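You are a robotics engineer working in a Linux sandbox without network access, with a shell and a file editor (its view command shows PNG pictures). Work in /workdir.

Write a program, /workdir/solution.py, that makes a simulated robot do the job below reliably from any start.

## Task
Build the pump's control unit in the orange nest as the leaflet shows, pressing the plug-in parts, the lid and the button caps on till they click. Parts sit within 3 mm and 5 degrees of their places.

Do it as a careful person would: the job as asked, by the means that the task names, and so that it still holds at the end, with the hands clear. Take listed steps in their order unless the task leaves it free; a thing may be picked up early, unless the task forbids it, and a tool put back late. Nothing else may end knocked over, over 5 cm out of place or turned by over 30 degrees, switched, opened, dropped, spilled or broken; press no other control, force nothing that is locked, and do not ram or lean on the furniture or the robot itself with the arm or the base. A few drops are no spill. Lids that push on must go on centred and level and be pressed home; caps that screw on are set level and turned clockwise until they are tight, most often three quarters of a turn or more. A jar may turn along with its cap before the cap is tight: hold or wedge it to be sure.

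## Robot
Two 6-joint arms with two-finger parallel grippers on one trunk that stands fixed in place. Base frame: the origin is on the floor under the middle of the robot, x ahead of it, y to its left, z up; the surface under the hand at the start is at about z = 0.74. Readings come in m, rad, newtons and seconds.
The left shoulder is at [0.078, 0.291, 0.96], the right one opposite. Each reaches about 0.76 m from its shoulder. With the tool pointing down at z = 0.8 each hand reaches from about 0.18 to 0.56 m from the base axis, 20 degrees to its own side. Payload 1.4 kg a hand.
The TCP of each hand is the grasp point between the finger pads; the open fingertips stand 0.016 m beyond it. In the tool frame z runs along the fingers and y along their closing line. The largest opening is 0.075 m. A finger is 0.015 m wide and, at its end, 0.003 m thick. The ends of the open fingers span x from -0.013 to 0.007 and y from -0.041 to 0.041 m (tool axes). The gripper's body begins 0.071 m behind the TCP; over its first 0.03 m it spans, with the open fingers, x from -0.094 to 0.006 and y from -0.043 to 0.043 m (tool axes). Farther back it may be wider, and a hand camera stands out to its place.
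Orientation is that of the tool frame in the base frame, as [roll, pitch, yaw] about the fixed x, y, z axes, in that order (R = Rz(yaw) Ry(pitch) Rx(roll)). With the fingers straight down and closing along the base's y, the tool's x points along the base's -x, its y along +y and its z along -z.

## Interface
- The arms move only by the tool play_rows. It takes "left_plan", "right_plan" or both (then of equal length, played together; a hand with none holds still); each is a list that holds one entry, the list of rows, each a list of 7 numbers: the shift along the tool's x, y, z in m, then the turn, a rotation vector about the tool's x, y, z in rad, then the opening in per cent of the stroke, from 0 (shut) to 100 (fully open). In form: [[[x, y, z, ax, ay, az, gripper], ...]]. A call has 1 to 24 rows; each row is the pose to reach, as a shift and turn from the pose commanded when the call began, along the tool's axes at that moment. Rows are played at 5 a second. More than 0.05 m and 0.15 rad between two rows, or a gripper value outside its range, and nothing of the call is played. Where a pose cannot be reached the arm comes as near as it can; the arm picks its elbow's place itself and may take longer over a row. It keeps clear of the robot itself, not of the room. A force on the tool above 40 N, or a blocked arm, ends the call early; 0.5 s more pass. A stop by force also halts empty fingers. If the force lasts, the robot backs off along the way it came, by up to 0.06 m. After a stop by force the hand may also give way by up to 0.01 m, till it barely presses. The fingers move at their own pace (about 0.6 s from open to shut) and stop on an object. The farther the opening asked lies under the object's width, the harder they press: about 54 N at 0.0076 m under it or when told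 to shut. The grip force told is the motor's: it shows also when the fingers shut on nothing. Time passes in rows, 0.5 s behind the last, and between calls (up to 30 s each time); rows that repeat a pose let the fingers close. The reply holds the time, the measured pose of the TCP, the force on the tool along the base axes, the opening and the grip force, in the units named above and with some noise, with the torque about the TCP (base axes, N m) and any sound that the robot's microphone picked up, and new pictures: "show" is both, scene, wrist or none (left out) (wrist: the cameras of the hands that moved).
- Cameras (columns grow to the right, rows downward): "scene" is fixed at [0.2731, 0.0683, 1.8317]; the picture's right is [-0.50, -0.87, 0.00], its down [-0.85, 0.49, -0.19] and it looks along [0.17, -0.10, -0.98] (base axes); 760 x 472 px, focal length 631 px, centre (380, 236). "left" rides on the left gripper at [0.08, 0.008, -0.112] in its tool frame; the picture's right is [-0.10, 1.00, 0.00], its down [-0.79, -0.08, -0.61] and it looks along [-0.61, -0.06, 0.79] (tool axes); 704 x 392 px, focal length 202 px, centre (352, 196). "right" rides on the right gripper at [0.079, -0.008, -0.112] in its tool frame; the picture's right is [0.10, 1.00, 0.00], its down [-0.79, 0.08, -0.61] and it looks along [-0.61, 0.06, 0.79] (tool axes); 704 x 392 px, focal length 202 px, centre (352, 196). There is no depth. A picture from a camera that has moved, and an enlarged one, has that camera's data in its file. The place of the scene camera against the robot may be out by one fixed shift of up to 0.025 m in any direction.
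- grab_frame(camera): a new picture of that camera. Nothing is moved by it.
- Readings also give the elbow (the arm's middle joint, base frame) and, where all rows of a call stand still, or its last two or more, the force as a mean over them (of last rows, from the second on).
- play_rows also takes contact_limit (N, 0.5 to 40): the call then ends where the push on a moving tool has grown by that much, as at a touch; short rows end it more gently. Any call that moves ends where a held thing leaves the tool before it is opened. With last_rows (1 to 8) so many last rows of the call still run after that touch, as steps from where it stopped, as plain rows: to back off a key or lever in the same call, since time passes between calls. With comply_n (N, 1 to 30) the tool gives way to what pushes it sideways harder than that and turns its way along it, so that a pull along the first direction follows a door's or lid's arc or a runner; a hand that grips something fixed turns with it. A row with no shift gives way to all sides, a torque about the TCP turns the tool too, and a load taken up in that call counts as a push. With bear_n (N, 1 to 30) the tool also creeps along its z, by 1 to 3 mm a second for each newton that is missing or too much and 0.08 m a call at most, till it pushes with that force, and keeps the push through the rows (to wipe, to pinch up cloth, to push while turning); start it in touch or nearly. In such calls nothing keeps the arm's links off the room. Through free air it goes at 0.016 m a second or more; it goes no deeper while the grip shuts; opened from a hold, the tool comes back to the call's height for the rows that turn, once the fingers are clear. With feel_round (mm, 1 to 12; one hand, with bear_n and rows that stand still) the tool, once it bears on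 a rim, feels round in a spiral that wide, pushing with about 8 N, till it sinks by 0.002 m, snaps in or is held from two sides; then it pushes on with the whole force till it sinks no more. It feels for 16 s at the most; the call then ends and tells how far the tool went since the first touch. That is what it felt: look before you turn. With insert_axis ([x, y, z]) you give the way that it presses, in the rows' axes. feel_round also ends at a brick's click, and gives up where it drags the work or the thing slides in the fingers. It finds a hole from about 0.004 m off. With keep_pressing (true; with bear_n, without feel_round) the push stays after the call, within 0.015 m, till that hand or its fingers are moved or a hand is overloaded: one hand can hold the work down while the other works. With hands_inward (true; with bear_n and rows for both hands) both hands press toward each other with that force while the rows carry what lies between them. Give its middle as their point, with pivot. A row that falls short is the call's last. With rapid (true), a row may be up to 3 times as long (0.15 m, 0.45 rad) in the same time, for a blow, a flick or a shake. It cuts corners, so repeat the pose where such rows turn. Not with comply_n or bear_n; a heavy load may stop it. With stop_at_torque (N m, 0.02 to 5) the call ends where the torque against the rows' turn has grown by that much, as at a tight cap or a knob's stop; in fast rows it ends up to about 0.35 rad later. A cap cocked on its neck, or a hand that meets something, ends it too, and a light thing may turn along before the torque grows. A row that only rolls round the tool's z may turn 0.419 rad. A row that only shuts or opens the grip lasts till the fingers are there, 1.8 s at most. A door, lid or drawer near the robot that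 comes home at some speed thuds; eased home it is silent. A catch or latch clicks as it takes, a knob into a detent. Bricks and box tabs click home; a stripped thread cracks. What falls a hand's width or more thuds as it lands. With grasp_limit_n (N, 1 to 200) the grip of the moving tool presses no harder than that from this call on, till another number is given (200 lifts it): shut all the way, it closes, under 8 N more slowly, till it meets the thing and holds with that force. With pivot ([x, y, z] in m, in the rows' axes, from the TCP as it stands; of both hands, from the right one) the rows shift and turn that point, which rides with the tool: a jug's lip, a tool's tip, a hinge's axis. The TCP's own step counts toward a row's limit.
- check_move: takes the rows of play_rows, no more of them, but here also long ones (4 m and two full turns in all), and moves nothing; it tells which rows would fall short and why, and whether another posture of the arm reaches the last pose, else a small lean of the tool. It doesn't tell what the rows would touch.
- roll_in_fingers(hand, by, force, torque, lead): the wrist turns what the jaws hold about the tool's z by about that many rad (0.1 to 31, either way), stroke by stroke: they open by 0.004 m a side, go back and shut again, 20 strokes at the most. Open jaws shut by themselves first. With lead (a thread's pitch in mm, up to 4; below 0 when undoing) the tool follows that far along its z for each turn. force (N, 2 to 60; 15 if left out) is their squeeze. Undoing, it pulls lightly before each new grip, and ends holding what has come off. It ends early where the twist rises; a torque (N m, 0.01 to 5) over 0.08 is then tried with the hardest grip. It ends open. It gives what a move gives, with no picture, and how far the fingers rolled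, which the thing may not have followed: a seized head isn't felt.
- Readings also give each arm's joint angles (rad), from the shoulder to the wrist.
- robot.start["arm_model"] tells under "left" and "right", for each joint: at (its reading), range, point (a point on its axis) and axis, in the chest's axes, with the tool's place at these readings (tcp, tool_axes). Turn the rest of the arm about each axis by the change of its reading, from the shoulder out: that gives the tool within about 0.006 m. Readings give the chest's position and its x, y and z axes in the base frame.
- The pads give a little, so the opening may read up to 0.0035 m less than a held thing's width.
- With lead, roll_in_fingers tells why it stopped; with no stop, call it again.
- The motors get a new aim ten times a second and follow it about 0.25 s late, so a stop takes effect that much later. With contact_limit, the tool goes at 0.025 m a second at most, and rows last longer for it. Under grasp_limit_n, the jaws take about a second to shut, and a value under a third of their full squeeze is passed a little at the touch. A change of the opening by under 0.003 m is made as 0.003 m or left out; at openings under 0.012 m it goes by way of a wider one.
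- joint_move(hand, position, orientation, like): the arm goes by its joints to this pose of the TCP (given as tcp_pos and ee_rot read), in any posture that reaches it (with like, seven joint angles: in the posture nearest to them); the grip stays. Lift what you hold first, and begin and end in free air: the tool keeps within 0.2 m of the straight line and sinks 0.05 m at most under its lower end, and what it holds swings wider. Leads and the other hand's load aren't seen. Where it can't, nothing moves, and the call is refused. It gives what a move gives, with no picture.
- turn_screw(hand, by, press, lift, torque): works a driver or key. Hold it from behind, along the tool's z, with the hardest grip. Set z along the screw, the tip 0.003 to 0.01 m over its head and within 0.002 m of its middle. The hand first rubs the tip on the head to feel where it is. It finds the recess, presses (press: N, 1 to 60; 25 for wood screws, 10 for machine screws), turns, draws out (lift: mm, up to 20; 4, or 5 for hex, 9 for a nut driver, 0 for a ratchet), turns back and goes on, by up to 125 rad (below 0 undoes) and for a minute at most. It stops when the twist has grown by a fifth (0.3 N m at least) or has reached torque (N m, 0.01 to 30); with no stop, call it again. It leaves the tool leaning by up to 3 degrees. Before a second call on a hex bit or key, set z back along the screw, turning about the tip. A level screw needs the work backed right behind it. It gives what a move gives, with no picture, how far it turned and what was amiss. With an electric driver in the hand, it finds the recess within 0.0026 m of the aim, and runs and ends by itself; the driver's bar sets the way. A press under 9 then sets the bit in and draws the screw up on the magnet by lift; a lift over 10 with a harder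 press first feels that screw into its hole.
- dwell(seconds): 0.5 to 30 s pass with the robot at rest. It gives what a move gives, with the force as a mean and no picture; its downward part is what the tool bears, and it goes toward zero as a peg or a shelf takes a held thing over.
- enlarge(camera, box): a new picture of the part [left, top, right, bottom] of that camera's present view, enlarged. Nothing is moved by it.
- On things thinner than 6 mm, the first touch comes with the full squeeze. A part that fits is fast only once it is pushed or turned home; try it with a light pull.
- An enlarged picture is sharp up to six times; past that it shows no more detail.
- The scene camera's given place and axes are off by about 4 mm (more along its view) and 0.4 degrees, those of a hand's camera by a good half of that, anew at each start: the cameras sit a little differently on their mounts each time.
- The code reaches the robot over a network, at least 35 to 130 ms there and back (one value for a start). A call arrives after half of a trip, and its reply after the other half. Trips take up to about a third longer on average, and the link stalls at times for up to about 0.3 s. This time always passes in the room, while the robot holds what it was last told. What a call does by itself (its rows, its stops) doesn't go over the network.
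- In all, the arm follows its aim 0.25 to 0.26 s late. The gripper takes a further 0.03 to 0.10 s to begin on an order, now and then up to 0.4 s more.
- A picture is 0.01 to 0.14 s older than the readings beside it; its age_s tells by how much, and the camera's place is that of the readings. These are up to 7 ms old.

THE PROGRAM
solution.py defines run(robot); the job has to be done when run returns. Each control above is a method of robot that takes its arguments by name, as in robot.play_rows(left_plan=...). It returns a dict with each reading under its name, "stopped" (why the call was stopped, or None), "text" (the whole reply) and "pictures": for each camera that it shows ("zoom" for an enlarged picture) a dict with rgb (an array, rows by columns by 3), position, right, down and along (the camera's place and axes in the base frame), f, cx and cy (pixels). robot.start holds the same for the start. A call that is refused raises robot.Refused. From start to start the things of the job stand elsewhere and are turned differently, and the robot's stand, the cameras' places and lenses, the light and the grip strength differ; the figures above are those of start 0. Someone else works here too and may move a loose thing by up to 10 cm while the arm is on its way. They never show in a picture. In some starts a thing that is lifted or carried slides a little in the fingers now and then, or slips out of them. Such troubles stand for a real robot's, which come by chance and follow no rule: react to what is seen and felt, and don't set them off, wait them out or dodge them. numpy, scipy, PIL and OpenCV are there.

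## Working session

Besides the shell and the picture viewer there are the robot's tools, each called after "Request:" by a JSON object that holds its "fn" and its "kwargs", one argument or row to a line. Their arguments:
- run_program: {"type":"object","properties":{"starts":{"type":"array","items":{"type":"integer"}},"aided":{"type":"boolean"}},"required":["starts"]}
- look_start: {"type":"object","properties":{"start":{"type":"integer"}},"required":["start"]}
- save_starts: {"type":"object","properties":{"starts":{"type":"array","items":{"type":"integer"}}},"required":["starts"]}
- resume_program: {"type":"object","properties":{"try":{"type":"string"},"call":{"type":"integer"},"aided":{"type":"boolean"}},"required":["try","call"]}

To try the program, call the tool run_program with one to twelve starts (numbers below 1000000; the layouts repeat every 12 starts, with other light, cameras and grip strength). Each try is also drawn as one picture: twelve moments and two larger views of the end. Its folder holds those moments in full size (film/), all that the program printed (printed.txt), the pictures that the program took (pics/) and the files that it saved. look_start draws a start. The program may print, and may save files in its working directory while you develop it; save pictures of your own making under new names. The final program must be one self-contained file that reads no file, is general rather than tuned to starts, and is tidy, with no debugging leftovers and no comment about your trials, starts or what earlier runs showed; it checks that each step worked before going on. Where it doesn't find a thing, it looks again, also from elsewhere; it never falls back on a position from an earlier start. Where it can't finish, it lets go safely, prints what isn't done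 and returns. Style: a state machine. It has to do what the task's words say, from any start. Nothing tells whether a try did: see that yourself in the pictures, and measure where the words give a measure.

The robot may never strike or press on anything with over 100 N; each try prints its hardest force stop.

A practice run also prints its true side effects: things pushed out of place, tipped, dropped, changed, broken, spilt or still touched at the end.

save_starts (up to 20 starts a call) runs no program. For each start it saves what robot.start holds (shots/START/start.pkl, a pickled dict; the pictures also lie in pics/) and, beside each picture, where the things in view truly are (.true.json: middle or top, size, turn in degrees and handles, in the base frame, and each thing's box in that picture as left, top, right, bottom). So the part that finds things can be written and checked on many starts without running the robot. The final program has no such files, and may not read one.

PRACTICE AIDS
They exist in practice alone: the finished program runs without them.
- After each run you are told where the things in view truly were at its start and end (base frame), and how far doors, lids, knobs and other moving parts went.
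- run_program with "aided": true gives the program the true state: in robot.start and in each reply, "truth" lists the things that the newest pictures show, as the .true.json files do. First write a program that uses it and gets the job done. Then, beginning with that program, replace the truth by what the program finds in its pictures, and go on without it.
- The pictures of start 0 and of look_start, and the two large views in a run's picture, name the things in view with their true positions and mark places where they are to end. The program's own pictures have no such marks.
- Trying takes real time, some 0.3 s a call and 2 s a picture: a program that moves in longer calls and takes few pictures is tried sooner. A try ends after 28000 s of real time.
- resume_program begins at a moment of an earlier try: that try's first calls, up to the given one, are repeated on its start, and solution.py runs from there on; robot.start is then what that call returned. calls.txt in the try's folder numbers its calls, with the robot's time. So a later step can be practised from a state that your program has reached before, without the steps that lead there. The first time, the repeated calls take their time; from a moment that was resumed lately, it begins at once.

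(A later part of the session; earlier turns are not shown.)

```bash
cd /workdir; cat dev/harness.py dev/t18.py dev/t19.py dev/lib.py dev/crop.py dev/t7.py dev/t14.py
```

```text
# ================= development harness (not part of the final program)
import pickle, os, time, traceback, sys
np.set_printoptions(precision=2, suppress=True, linewidth=200)
_print = print
_trace = open('trace.txt', 'w', buffering=1)
def print(*a, **k):
    _print(*a, file=_trace)
    if str(a[0]).startswith(('gave up', 'Traceback', 'not done', 'the control', 'move interrupted')) or 'Error' in str(a[0]): _print(str(a[0])[-500:], *a[1:])
DEV = dict(n=0, calls=0, state='', truth={}, t0=time.time(), clock=0, log=[])
class Spy:
    def __init__(self, robot):
        self._r = robot; self.start = robot.start; self.Refused = robot.Refused
    def __getattr__(self, name):
        f = getattr(self._r, name)
        def call(**kw):
            DEV['calls'] += 1
            r = f(**kw)
            DEV['clock'] = r.get('clock', DEV['clock'])
            for t in r.get('truth', []) or []:
                DEV['truth'].setdefault(t['name'], []).append((DEV['calls'], t))
            extra = [l for l in r['text'].split('\n') if not l.startswith(('left', 'right', 'chest', 'clock', 'stops so far'))]
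            if name in ('play_rows', 'joint_move') and extra: print('      >', DEV['calls'], ' | '.join(extra)[:300])
            DEV['log'].append((DEV['calls'], name, kw, {k: v for k, v in r.items() if k not in ('pictures', 'text')}))
            return r
        return call
_fit = fit
FITS = []
def fit(group, T, picture, others, doubt, reach, axes=np.eye(3)):
    out = _fit(group, T, picture, others, doubt, reach, axes)
    FITS.append((picture, group, T, others, doubt, reach, axes, out, sys._getframe(2 if sys._getframe(1).f_code.co_name == 'fit_part' else 1).f_code.co_name))
    return out
_develop = Arm.develop
def flush():
    if not FITS: return
    pics = {}
    for f in FITS: pics.setdefault(id(f[0]), []).append(f)
    for fs in pics.values():
        p = fs[0][0]; q = Picture(np.clip(p.rgb, 0, 255).astype('uint8'), p.T, p.f, *p.centre)
        pickle.dump((q, [f[1:] for f in fs]), open(f'fit_{getattr(p, "call", 0):04d}_{DEV["state"]}.pkl', 'wb'))
        best = {}
        for f in fs:
            key = (f[8], f[1][-1][0][0].colour)
            best[key] = max(best.get(key, 0), f[7][1])
        print('      fit', getattr(p, 'call', 0), ' '.join(f'{k[0]}/{k[1]}={v:.2f}' for k, v in best.items()))
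    FITS.clear()
def develop(self, shot):
    flush()
    p = _develop(self, shot); p.call = DEV['calls']
    if shot['f'] < 210: pickle.dump((Picture(np.clip(p.rgb, 0, 255).astype('uint8'), p.T, p.f, *p.centre), self.fingers()), open(f'wide_{p.call:04d}.pkl', 'wb'))
    return p
Arm.develop = develop
def dump_state(job, state):
    r = job.robot; job.robot = None
    for a in job.arms: a.robot = None
    class P(pickle.Pickler):
        def persistent_id(self, o):
            if isinstance(o, Kind): return next(k for k, v in globals().items() if v is o and k.isupper())
    P(open(f'state_{DEV["calls"]:04d}.pkl', 'wb')).dump((job, state.__name__, DEV['calls'], {h: {**r.start['pictures'][h]} for h in SIDE}))
    job.robot = r
    for a in job.arms: a.robot = r
def load_state(path):
    class U(pickle.Unpickler):
        def persistent_load(self, k): return globals()[k]
        def find_class(self, m, n): return globals()[n] if n in globals() and isinstance(globals()[n], type) else super().find_class(m, n)
    return U(open(path, 'rb')).load()
def traced(f):
    @functools.wraps(f)
    def g(job):
        flush(); DEV['state'] = f.__name__
        dump_state(job, f)
        print(f'[{DEV["calls"]} {DEV["clock"]:.0f}s {time.time() - DEV["t0"]:.0f}r] {f.__name__} {job.part.name if job.part else ""}', flush=True)
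        if STOP and job.part and job.part.name == STOP: raise GiveUp('dev stop')
        out = f(job)
        if f.__name__ == 'plan' and job.step:
            s = job.step; a = s.arm
            def d(T): return f'{(T[:3,3]*1000).round().astype(int)} tilt {math.degrees(math.acos(min(1,-T[2,2])))*np.sign(-T[2,0]):.0f} q {np.degrees(a.joints(T)).round().astype(int)}'
            print(f'      {a.hand} w={s.width*1000:.0f} {d(s.source@s.grip)} -> {"SEAT" if s.final else "bench up=%.1f" % s.target[2,2]} {d(s.target@s.grip)}')
        if f.__name__ == 'calibrate':
            for a in job.arms: print('      ', a.hand, np.degrees(a.offsets), to_twist(a.mount @ inv(camera_mount(a.side))) * 1000)
            e = np.array([to_twist(inv(job.nest) @ a.tool(q) @ a.mount @ s) for a, q, s in job.sightings])
            print('       nest', job.nest[:3, 3] * 1000, round(math.degrees(math.atan2(job.nest[1, 0], job.nest[0, 0])), 1), len(e), 'rms', e[:, :3].std(0) * 1000, np.degrees(e[:, 3:].std(0)))
        return out
    return g
for _n in STATES:
    if hasattr(Job, _n): setattr(Job, _n, traced(getattr(Job, _n)))
_run = run
def run(robot):
    import types
    m = sys.modules.setdefault(Job.__module__, types.ModuleType(Job.__module__)); m.__dict__.update({k: v for k, v in globals().items() if isinstance(v, type)})
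    spy = Spy(robot)
    try:
        if RESUME:
            job, name, DEV['calls'], pics = load_state(RESUME)
            spy.start = {**robot.start, 'pictures': pics}; job.robot = spy
            for a in job.arms: a.robot = spy
            try: job.run(getattr(job, name))
            except GiveUp as e: print('gave up:', e)
        else: _run(spy)
    except Exception:
        print(traceback.format_exc()[-1500:])
    flush()
    pickle.dump((DEV['log'], DEV['truth']), open('log.pkl', 'wb'))
    sys.stdout.flush()
from lib import *
def tq(side,q):
    F=links(side,q)
    masses=[(1,1.2,apply(F[1],[0,0,0.132])),(2,1.0,apply(F[2],[0.12,0,0.05])),(3,0.45,apply(F[3],[0,0,-0.05])),(4,0.35,apply(F[4],[0,0,-0.03])),(5,0.7,apply(F[5],[0,0,-0.07]))]
    return np.array([sum(np.cross(p-F[j][:3,3],[0,0,-9.81*m])@F[j][:3,AXES[j]] for k,m,p in masses if k>=j) for j in range(6)])
TERMS=dict(o=[0.05]*6,m=[0.0005]*3+[0.005]*3,b=[0.01]*3,t=[0.01]*3,r=[0.01]*3,a=[1],W=[0.05]*3,T=[0.05]*3,g=[0,0.004,0.006,0.02,0.02,0],s=[0.003]*6,d=[0.003]*6,z=[0.003]*3,L=[0.01]*4,c=[0.02]*6,C=[0.03]*6)
def model(side,pre,x,mode):
    q,T0,J,Ji,tau,dq,mount=pre
    d=x['o'].copy() if 'o' in x else np.zeros(6)
    if 'g' in x: d=d+x['g']*tau
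    if 's' in x: d=d+x['s']*np.tanh(tau/0.05)
    if 'd' in x: d=d+x['d']*np.tanh(dq/0.002)
    if 'C' in x: d=d+x['C']*(q-np.array([-0.4*side,0.7,1.4,0.7,0,0]))
    e=np.zeros(6)
    if 'a' in x: e[:3]+=(x['a'][0]-1)*(J@x['o'])[:3]
    if 'A' in mode: e[:3]-=(J@x['o'])[:3]
    if 'b' in x: e[:3]+=x['b']
    if 't' in x: e[:3]+=T0[:3,:3]@x['t']
    if 'r' in x: e[:3]+=rot('z',q[0])@x['r']
    if 'W' in x: e[3:]+=x['W']
    if 'T' in x: e[3:]+=T0[:3,:3]@x['T']
    T=links(side,q+d+Ji@e)[6]
    return T@from_twist(x['m'])@mount
def solve(run,mode,verbose=False):
    obs=load(f'/workdir/runs/{run}/cal.pkl');keys=sorted({r[1] for r in obs});init={r[1]:r[4] for r in obs}
    names=[k for k in TERMS if k in mode+'m'];SD=np.concatenate([TERMS[k] for k in names]);N=len(SD);cut=np.cumsum([len(TERMS[k]) for k in names])[:-1]
    pre=[]
    for h,n,q,rel,P,sh,mount,aim in obs:
        T0=links(SIDE[h],q)[6];J=jacobian(SIDE[h],q,T0[:3,3]);pre.append((q,T0,J,np.linalg.inv(J),tq(SIDE[h],q),aim-q,mount))
    def res(v,det=False):
        xs={h:dict(zip(names,np.split(v[i*N:(i+1)*N]*SD,cut))) for i,h in enumerate(SIDE)};o=v[2*N:].reshape(-1,3);out=[]
        X=[init[k]@pose(rot('z',o[i,2]*0.01),[o[i,0]*.001,o[i,1]*.001,0]) for i,k in enumerate(keys)]
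        for r,p in zip(obs,pre):
            Xt=X[keys.index(r[1])];Xp=model(SIDE[r[0]],p,xs[r[0]],mode)@r[3];R=Xp[:3,:3]@Xt[:3,:3].T
            Z=rot('z',-p[0][0])
            out.append(np.r_[Z@(Xp[:3,3]-Xt[:3,3])*1000,Z@[R[2,1]-R[1,2],R[0,2]-R[2,0],R[1,0]-R[0,1]]/2/DEG])
        out=np.array(out)
        if det: return out,xs,X
        pr=np.array([[0.03,0.03,0.05] if k=='nest' else [3,3,2] for k in keys])
        m=(out/[0.7,0.7,0.7,0.2,0.2,0.2]).ravel()
        return np.r_[m/(1+(m/3)**2)**0.25,v[:2*N],(o*pr).ravel()]
    r=least_squares(res,np.zeros(2*N+3*len(keys)),max_nfev=12)
    out,xs,X=res(r.x,True)
    print(run,f'{mode:6s} n={len(obs)} cost {r.cost:.0f} mad',np.median(np.abs(out),0)*1.48,'nest',(X[keys.index('nest')][:2,3]*1000).round(1),flush=True)
    if verbose:
        for h in xs: print('   ',h,' '.join(f'{k}={(v*(1000 if k in "btrm" else 1 if k=="a" else 1/DEG)).round(2 if k in "agsdC" else 1)}' for k,v in xs[h].items()))
    return out,obs,pre
if __name__=='__main__':
    for mode in sys.argv[2].split(','): solve(sys.argv[1],mode,'v' in mode)
from t18 import *
import t18
FIX=dict(g=np.array([0,0.1,0.03,0.3,0,0])*DEG,s=np.array([0,0,0,0.07,0.135,0])*DEG,d=-np.array([0.16,0.06,0.02,0.03,0.06,0.045])*DEG)
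_m=t18.model;last={}
def model(side,pre,x,mode):
    last[side]=x;return _m(side,pre,{**FIX,**x},mode)
t18.model=model
rows=pickle.load(open('/workdir/v/cal.pkl','rb'))
for s in (2,8,10):
    os.makedirs(f'/tmp/c{s}',exist_ok=True)
    pickle.dump([(h,n,joints_for(SIDE[h],M),inv(camera_mount(SIDE[h]))@rel,P,1,camera_mount(SIDE[h]),joints_for(SIDE[h],M)) for k,h,n,M,rel,P in rows if k==s],open(f'/tmp/c{s}/cal.pkl','wb'))
X=[]
for run in ('018_start3','018_start4','../../tmp/c2','../../tmp/c8','../../tmp/c10'):
    solve(run,'obv');X+=[(s,dict(last[s])) for s in (1,-1)]
pickle.dump(X,open('/tmp/X.pkl','wb'))
for p in [(x,y,z) for x in (0.3,0.4,0.5) for y in (0.1,0.2,0.3) for z in (0.78,1.0)]:
    E=[]
    for s,x in X:
        T0=pose(DOWN,(p[0],p[1]*s,p[2]));q=joints_for(s,T0);J=jacobian(s,q,T0[:3,3])
        T=_m(s,(q,T0,J,np.linalg.inv(J),tq(s,q),q*0,np.eye(4)),{**FIX,**x,'m':np.zeros(6)},'')
        E.append((T[:3,3]-T0[:3,3])*1000*(1,s,1))
    print(p,np.mean(E,0).round(1),np.std(E,0).round(1),np.sqrt(np.mean(np.square(E[:4]),0)).round(1))
import sys,pickle,glob,os
sys.path.insert(0,'/workdir');sys.path.insert(0,'/workdir/dev')
import core
from core import *
from mont import mont
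np.set_printoptions(precision=2,suppress=True,linewidth=200)
class U(pickle.Unpickler):
    def persistent_load(self,k): return getattr(core,k)
    def find_class(self,m,n):
        o=getattr(core,n,None)
        return o if isinstance(o,type) and o.__module__=='core' else super().find_class(m,n)
def load(p): return U(open(p,'rb')).load()
def fl(p): return Picture(p.rgb.astype(np.float32),p.T,p.f,*p.centre)
def rundir(r): return glob.glob(f'/workdir/runs/{r}*')[0] if '_' not in r else '/workdir/runs/'+r
def fitfile(r,c): return glob.glob(f'{rundir(r)}/fit_{int(c):04d}_*.pkl')[0]
def draw(im,pic,group,T,others,col=(0,255,0),n=110):
    e=Edges(group,T,pic,others,measure(group)[1]/n)
    for u in e.uv: cv2.circle(im,(int(u[0]*8-4),int(u[1]*8-4)),6,col,-1,cv2.LINE_AA,3)
    return im
def u8(pic): return np.ascontiguousarray(np.clip(pic.rgb,0,255).astype('uint8'))
def overlay(path,raw=False):
    pic,fs=load(path);im=u8(pic);best={}
    for f in fs:
        k=(f[7],f[0][-1][0][0].colour)
        if k not in best or f[6][1]>=best[k][6][1]: best[k]=f
    txt=os.path.basename(path)[4:-4]
    for (k,f),c in zip(best.items(),[(0,255,0),(255,0,255),(0,255,255),(255,255,0)]*3):
        if not raw: draw(im,pic,f[0],f[6][0],f[2],c)
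        txt+=f' {k[0]}={f[6][1]:.2f}'
    cv2.putText(im,txt,(4,14),0,0.45,(255,255,255),1,cv2.LINE_AA)
    return im
if __name__=='__main__':
    # lib.py RUN CALL[r] ...
    ims=[]
    r=sys.argv[1]
    for a in sys.argv[2:]:
        if '_' in a: r=a;continue
        if a[0]=='w': ims.append(u8(load(f'{rundir(r)}/wide_{int(a[1:]):04d}.pkl')[0]))
        else: ims.append(overlay(fitfile(r,a.rstrip('r')),a.endswith('r')))
    mont(ims,'/workdir/v/o.png',2 if len(ims)<=6 else 3,1.0 if len(ims)<=6 else 0.8)
from lib import *
# crop.py RUN CALL cx cy half [gamma] ...
a=sys.argv[1:];ims=[]
while a:
    r,c,x,y,h=a[:5];a=a[5:]
    raw=c.endswith('r');f=fitfile(r,c.rstrip('r'));pic,fs=load(f);h=int(h);k=350/h
    im=cv2.getRectSubPix(u8(pic),(2*h,2*h),(float(x),float(y)));im=cv2.resize(im,(700,700),interpolation=cv2.INTER_CUBIC)
    im=(255*(im/255)**0.6).astype('uint8')
    if not raw:
        best={}
        for f in fs:
            key=(f[7],f[0][-1][0][0].colour)
            if key not in best or f[6][1]>=best[key][6][1]: best[key]=f
        for f,col in zip(best.values(),[(0,255,0),(255,0,255),(0,255,255)]*3):
            e=Edges(f[0],f[6][0],pic,f[2],0.0008)
            for u in (e.uv-(float(x)+0.5-h,float(y)+0.5-h))*k: cv2.circle(im,(int(u[0]*8),int(u[1]*8)),8,col,-1,cv2.LINE_AA,3)
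    ims.append(im)
mont(ims,'/workdir/v/o.png',2,1.0)
import sys,time,json,pickle;sys.path.insert(0,'/workdir')
from core import *
np.set_printoptions(precision=2,suppress=True,linewidth=200)
class R: start=pickle.load(open('/workdir/shots/0/start.pkl','rb'))
job=Job(R)
q=np.array([.3,.5,1.2,1,.4,-1]);print(joints_for(1,links(1,q)[6])-q,job.arms[0].q,len(HULL))
for n,k,_,_ in LEAFLET[:9]:
    t=time.time();print(n,len(grips_for(k)[0]),round(time.time()-t,1),round(k.radius*1000),end='; ')
print()
NAMES={'case':'black case','heat sink':'heat sink','board':'circuit board','capacitor':'capacitor','relay':'relay','fuse carrier':'fuse carrier','display':'number display','lid':'blue lid','red cap':'red button cap','yellow cap':'yellow button cap','first white cap':'white button cap','second white cap':'white button cap'}
def setup(s,nest):
    th={}
    for c in ('scene','left','right'):
        for k in (s,s+12):
            for t in json.load(open(f'/workdir/shots/{k}/pics/000_{c}.true.json'))['things']: th.setdefault(t['name'],{})[tuple(t['centre'])]=t
    job=Job(R);job.nest=NEST.placed(NEST.rests[0],(*nest,BENCH),-np.pi/2)
    for n,p in job.parts.items():
        ts=list(th.get(NAMES[n],{}).values())
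        if not ts: continue
        t=ts[-1 if 'second' in n else 0]
        rest=p.kind.rests[1 if t['tilt']>45 else 0]
        p.pose=p.kind.placed(rest,(*t['centre'][:2],BENCH),t['yaw']*DEG+(np.pi if n in('relay','fuse carrier') else 0))
    return job
if __name__=='__main__':
  job=setup(0,(0.51,0.09))
  for p in job.parts.values():
    job.part=p
    for k in range(5):
        t=time.time();job.plan();s=job.step;a=s.arm
        def d(T): return f'{(T[:3,3]*1000).round().astype(int)} tilt {math.degrees(math.acos(min(1,-T[2,2])))*np.sign(-T[2,0]):.0f} q {np.degrees(a.joints(T)).round().astype(int)}'
        print(f'{p.name[:8]} {time.time()-t:.1f}s {a.hand} w={s.width*1000:.0f} {d(s.source@s.grip)} -> {"SEAT" if s.final else "bench up=%.1f" % s.target[2,2]} {d(s.target@s.grip)}')
        p.pose=s.target
        if s.final: p.place=inv(job.nest)@job.seat(job.nest);break
from lib import *
d=rundir(sys.argv[1])
job=load(sorted(glob.glob(d+'/state_*.pkl'))[-1])[0]
L=load(d+'/log.pkl')[0]
print(job.nest[:3,3]*1000,[(p.name,(p.place[:3,3]*1000).round(1)) for p in job.parts.values() if p.place is not None and p.kind.large])
for f in sorted(glob.glob(d+'/fit_*.pkl')):
    pic,fs=load(f);pic=fl(pic)
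    for g,T0,others,doubt,reach,axes,out,who in fs:
        if who!='see_station': continue
        others=others[:2]
        best=(0,None)
        for dz in (0,-0.008,0.008):
          for T in search(g,[shifted(job.nest,dz*UP)],pic,others,0.025):
            T,s=fit(g,T,pic,others,(8,8,8,1.5,1.5,2),5*MM)
            if s>best[0]: best=(s,T)
        e=to_twist(inv(job.nest)@best[1]);e0=to_twist(inv(job.nest)@out[0])
        print(os.path.basename(f)[4:-4],f'{out[1]:.2f} {best[0]:.2f}',(e[:3]*1000).round(1),np.degrees(e[3:]).round(1),'was',(e0[:3]*1000).round(1),'eye',(pic.eye*1000).round())
        break
```

```bash
cd /workdir; cat dev/e3.py; echo ------; cat dev/e1.py; echo -----; grep -v '^      fit' runs/016_start3/trace.txt | cut -c1-190 | head -150
```

```text
def survey(self):
    rng=np.random.default_rng(1);out=[]
    things=[('nest',NEST,self.nest)]
    for n,k in (('black case',CASE),('circuit board',BOARD),('blue lid',LID)):
        if n not in DEV['truth']: continue
        t=DEV['truth'][n][-1][1];R=rot('z',t['yaw']*DEG);c=(k.lo+k.hi)/2
        things.append((n,k,pose(R,np.r_[(t['centre']-R@c)[:2],BENCH])))
    for arm in self.arms:
        self.use(arm);seen={}
        for i in range(70):
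            n,k,P=things[i%len(things)]
            q,_,cost=viewpoints(arm,P[:3,3],rng.uniform(0.19,0.33),self.level(),self.nest)
            q=q[(q[:,2]>33*DEG)]
            if not len(q): continue
            arm.travel(q[rng.integers(len(q))],self.level())
            pic=arm.zoom(apply(P,k.corners),0.025)
            best=(0,None)
            for dz in (0,-0.01,0.01):
                for T in search(alone(k),[shifted(seen.get(n,P),dz*UP)],pic,[arm.fingers()],0.04):
                    T,s=_fit(alone(k),T,pic,[arm.fingers()],(10,10,10,3,3,3),6*MM)
                    if s>best[0]: best=(s,T)
                if best[0]>0.62: break
            if best[0]>0.5: seen[n]=best[1];out.append((arm.hand,n,arm.q,inv(pic.T)@best[1],P,best[0],arm.seen_mount,arm.aim))
            pickle.dump(out,open('cal.pkl','wb'))
    raise GiveUp('end')
Job.survey=survey
------

OFFS={'capacitor':(2.5,0),'relay':(0,2.5),'fuse carrier':(-2,-2),'display':(2,2),'lid':(2.5,-1),'red cap':(0,2),'yellow cap':(2,0),'first white cap':(0,0),'second white cap':(-3,0)}
_align=Job.align
def align(self):
    part, kind, arm = self.part, self.part.kind, self.arm
    if not kind.clicks: return _align(self)
    self.station = self.nest
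    target = self.measure_fit(True)
    lever = max(kind.radius / MM, 20) * DEG
    for shot in range(2):
        foot = self.in_hand[:3, 3]
        hover = shifted(target, (kind.entry + 4*MM) * UP+np.r_[OFFS[part.name],0]*MM) @ inv(self.in_hand)
        if shot == 0: arm.go_straight(arm.joints(hover), 0.3)
        arm.settle(hover, foot, (0.7,0.7,2,1,1,10 if kind.round else 0.6/lever), tries=8)
        target = self.measure_fit(False)
    arm.heard=''
    self.report('hover',target)
    down=(arm.tool()[:3,:3].T@-UP).tolist()
    r=self.robot.play_rows(**{arm.hand+'_plan':[[[0,0,0,0,0,0,0]]*3]},bear_n=15,feel_round=4,insert_axis=down)
    arm.read(r);print(r['text'].split('\n')[0:20]);arm.heard+=r['text']
    self.report('felt',target)
    self.measure_fit(False);self.report('seen',self.seat(self.station))
    for f in (22,30):
        if 'snap' in arm.heard: break
        r=self.robot.play_rows(**{arm.hand+'_plan':[[[0,0,0,0,0,0,0]]*8]},bear_n=f,insert_axis=down,feel_round=1)
        arm.read(r);print(r[arm.hand+'_contact_force']);arm.heard+=r['text']
        self.report(f'bear {f}',target)
    arm.aim=arm.q+0
    part.pose=self.seat(self.station)
    r=self.robot.play_rows(**{arm.hand+'_plan':[[[0,0,0,0,0,0,0]]*3]});arm.read(r);print(r[arm.hand+'_contact_force']);self.report('rest',target)
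    arm.grip(self.step.width+WIDER_TO_RELEASE);self.report if 0 else None
    arm.load, self.in_hand = np.zeros((0, 3)), None
    arm.go_straight(arm.raised(arm.q, 0.03), 0.25)
    arm.jump(arm.above(arm.q,self.level()))
    return self.check
align.__name__='align';Job.align=align
-----
[159 0s 0r] look capacitor
[163 331s 10r] look_for_top capacitor
[165 334s 14r] plan capacitor
      right w=20 [ 603 -271  758] tilt 40 q [  9  56  77  15 -29 -41] -> bench up=1.0 [ 356 -307  774] tilt -50 q [-33  39 136   3  51 -83]
[165 334s 16r] pick capacitor
[171 346s 28r] carry capacitor
[174 352s 36r] set_down capacitor
[180 364s 48r] plan capacitor
      right w=20 [ 368 -304  768] tilt -4 q [ -1  36 108  36   1   2] -> SEAT [478  56 780] tilt -5 q [  34   73   34   67    6 -107]
[180 364s 48r] pick capacitor
[182 369s 54r] plan capacitor
      right w=20 [ 360 -303  768] tilt -5 q [-12  26 127  24   6 -84] -> SEAT [478  56 780] tilt -5 q [  34   73   34   67    6 -107]
[182 369s 54r] pick capacitor
[189 383s 67r] carry capacitor
[192 388s 75r] align capacitor
   hover [-1.17 -2.89  9.74] [-0.39 -0.29 -0.  ] []
      > 208 the right tool went since the first touch: [0.003, 0.0025, -0.0071] | heard: snap | stopped in row 3 (right hand): it sank and bears again, or is held from two sides; the command
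['clock: 428.9', 'left_tcp_pos: [0.2934, 0.4452, 1.0469]', 'left_ee_rot: [3.138, 0.242, -2.592]', 'left_contact_force: [0.3, -0.2, -0.5]', 'left_mean force: [0.16, 0.08, -0.01]', 'left_wrist
   felt [  5.01 -16.12  11.45] [-3.06 -1.93 -0.24] []
   seen [-7.   14.01  8.83] [  -1.04    4.43 -165.09] []
[-7.3, -6.6, -0.7]
   rest [ 1.2  -9.25  1.94] [-1.79  0.24 -0.34] []
[213 435s 160r] check capacitor
capacitor: check [-0.22  0.46  0.57] [-1.52  3.76 -0.  ] 0.63
[215 436s 163r] next_part capacitor
[215 436s 163r] look relay
[217 439s 166r] plan relay
      right w=24 [459 -37 758] tilt -0 q [37 65 54 57  1 55] -> bench up=0.0 [288  17 758] tilt -0 q [55 49 86 41  1  7]
[217 439s 168r] pick relay
[237 481s 205r] carry relay
[240 485s 211r] set_down relay
[246 496s 223r] plan relay
      left w=24 [290  21 758] tilt 0 q [-57  39 105  32  -1 -61] -> bench up=0.0 [366 301 758] tilt 0 q [ -2  34 114  28  -1 -16]
[246 496s 224r] pick relay
[260 527s 251r] carry relay
[263 533s 260r] set_down relay
[269 545s 272r] plan relay
      left w=22 [372 316 761] tilt -40 q [ 22  58  89  59 -30  42] -> bench up=1.0 [365 313 766] tilt 50 q [ 22  30 129  19 -51 -90]
[269 545s 273r] pick relay
[278 563s 290r] carry relay
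[282 572s 302r] set_down relay
[288 583s 313r] plan relay
      left w=13 [364 298 769] tilt -5 q [  3  36 109  36  -3  19] -> SEAT [470 114 788] tilt -5 q [-17  45  87  42  -6 110]
[288 583s 314r] pick relay
[298 602s 332r] carry relay
[301 608s 340r] align relay
   hover [ 0.14  0.68 15.2 ] [ 1.18 -0.72  0.29] []
      > 322 the left tool went since the first touch: [0.0001, 0.0002, 0.0002]
['clock: 660.1', 'left_tcp_pos: [0.4877, 0.1086, 0.8075]', 'left_ee_rot: [-3.07, -0.162, -1.552]', 'left_contact_force: [-1.6, -0.4, 9.3]', 'left_mean force: [-1.14, 0.4, 8.27]', 'left_wrist
   felt [-0.37  1.59 14.76] [ 1.49 -2.42 -0.28] []
   seen [ 0.62  1.06 15.5 ] [ 1.12 -2.41 -0.33] []
      > 324 the left tool went since the first touch: [0.0, -0.0001, 0.0001]
[-1.3, 0.3, 8.2]
   bear 22 [ 1.49  0.94 14.4 ] [ 1.85 -2.49  0.18] []
      > 325 the left tool went since the first touch: [-0.0001, -0.0003, 0.0]
[0.1, 0.3, 8.6]
   bear 30 [ 0.3   1.78 14.39] [ 2.22 -2.59 -0.27] []
[-1.3, -1.1, 8.1]
   rest [ 0.3   1.7  14.38] [ 2.22 -2.58 -0.27] []
[329 700s 501r] check relay
relay: check [-0.8  -0.31  1.39] [ 1.53 -0.02  0.23] 0.16
[331 702s 503r] next_part relay
[331 702s 503r] look fuse carrier
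[335 706s 510r] look fuse carrier
[338 709s 514r] look fuse carrier
[341 711s 518r] look fuse carrier
[344 714s 523r] look fuse carrier
[347 717s 527r] look fuse carrier
[347 717s 527r] survey fuse carrier
[360 737s 553r] look fuse carrier
[362 743s 558r] look_for_top fuse carrier
[367 753s 566r] plan fuse carrier
      right w=19 [ 421 -118  759] tilt -5 q [34 48 90 40 -4 69] -> bench up=0.0 [297 -40 759] tilt -5 q [ 41  43  99  38   4 -39]
[367 753s 568r] pick fuse carrier
[375 769s 581r] carry fuse carrier
[378 775s 589r] set_down fuse carrier
[384 786s 598r] plan fuse carrier
      right w=24 [298 -54 757] tilt 50 q [ 31  27 143 -27  42  48] -> bench up=1.0 [304 -50 761] tilt -40 q [ 22  41 124   9  41 -90]
[384 786s 599r] pick fuse carrier
[391 801s 611r] carry fuse carrier
[395 810s 621r] set_down fuse carrier
[402 823s 632r] plan fuse carrier
      left w=12 [296 -41 768] tilt 10 q [-53  44  92  37   8  75] -> SEAT [517  61 786] tilt 10 q [-29  68  41  62 -10 -58]
[402 823s 632r] pick fuse carrier
[419 858s 656r] carry fuse carrier
[422 865s 665r] align fuse carrier
   hover [ 3.08 -1.61 13.57] [-0.19 -0.13 -1.03] []
      > 443 the left tool went since the first touch: [-0.0001, -0.0003, -0.0001]
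['clock: 917.7', 'left_tcp_pos: [0.5262, 0.0475, 0.7935]', 'left_ee_rot: [3.059, 0.227, 1.599]', 'left_contact_force: [-2.4, 0.7, 7.8]', 'left_mean force: [-1.26, 0.52, 7.73]', 'left_wrist_t
   felt [ 1.7  -1.64  3.66] [ 1.93 -1.15 -1.19] []
   seen [ 2.22 -4.04  6.56] [ 2.4  -1.39 -1.03] []
      > 445 the left tool went since the first touch: [0.0001, 0.0001, 0.0001]
[-2.2, 0.6, 8.0]
   bear 22 [ 3.45 -2.64  3.42] [ 2.9  -1.28 -0.9 ] []
      > 446 the left tool went since the first touch: [0.0, 0.0, 0.0]
[-2.4, 0.1, 7.3]
   bear 30 [ 1.74 -1.94  3.33] [ 2.94 -1.51 -1.39] []
[-1.5, 0.1, 7.7]
   rest [ 1.79 -1.82  3.34] [ 2.94 -1.57 -1.41] []
[450 958s 807r] check fuse carrier
fuse carrier: check [-0.26  0.24 -7.  ] [ 1.95  0.65 -0.08] 0.45
[452 959s 809r] next_part fuse carrier
[452 959s 809r] look display
[457 970s 822r] look display
[460 973s 826r] look display
[463 975s 831r] look display
[466 978s 837r] look display
[469 981s 841r] look display
[472 984s 847r] look display
[475 987s 851r] look display
[478 990s 856r] look display
[481 992s 860r] look display
[484 995s 864r] look display
[487 998s 869r] look display
[490 1001s 873r] look display
[493 1004s 878r] look display
[496 1006s 882r] look display
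[499 1012s 889r] look display
[501 1014s 892r] plan display
      left w=40 [ 327 -122  760] tilt -32 q [-72  61  74  37  31 -95] -> bench up=1.0 [367 307 771] tilt 45 q [ 18  26 130  17 -46 -85]
[501 1014s 893r] pick display
[513 1044s 922r] carry display
[516 1051s 932r] set_down display
[522 1061s 944r] plan display
      left w=22 [366 299 774] tilt 5 q [  2  28 119  24   0  21] -> SEAT [532 110 792] tilt 5 q [-25  69  38  67  -6 -63]
[522 1061s 945r] pick display
[529 1075s 959r] carry display
[532 1081s 969r] align display
   hover [ 1.18 -0.54 10.48] [ 0.07 -0.33 -0.09] []
      > 551 the left tool went since the first touch: [0.0001, 0.0003, -0.0004]
['clock: 1131.1', 'left_tcp_pos: [0.55, 0.1024, 0.7996]', 'left_ee_rot: [3.025, 0.152, 1.587]', 'left_contact_force: [-3.2, -0.9, 7.2]', 'left_mean force: [-1.34, -0.11, 7.58]', 'left_wrist_
   felt [ 2.42 -2.98  1.83] [-2.6   0.74 -0.75] []
   seen [-2.65  3.1   1.66] [ -0.8   -4.32 179.24] []
      > 553 the left tool went since the first touch: [0.0001, 0.0, -0.0001]
[-1.3, 1.3, 8.8]
   bear 22 [-0.6  -2.6   1.94] [-3.61  0.49  0.32] []
      > 554 the left tool went since the first touch: [0.0002, -0.0002, 0.0]
[-1.0, -0.1, 9.9]
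   bear 30 [ 1.83 -3.71  1.72] [-3.88  0.48 -0.34] []
[0.3, -0.3, 8.9]
   rest [ 1.87 -3.72  1.73] [-3.88  0.48 -0.28] []
[558 1171s 1182r] check display
display: check [ 0.98 -0.28  0.63] [-0.85 -0.79 -0.82] 0.35
[560 1173s 1185r] next_part display
[560 1173s 1185r] plan lid
      right w=48 [ 602 -156  795] tilt 25 q [ 15  62  53  37  -5 -10] -> bench up=1.0 [ 359 -105  795] tilt 25 q [ 35  21 125   7  -9 -21]
[560 1173s 1186r] pick lid
[570 1196s 1211r] carry lid
[573 1201s 1219r] set_down lid
[580 1214s 1236r] plan lid
```

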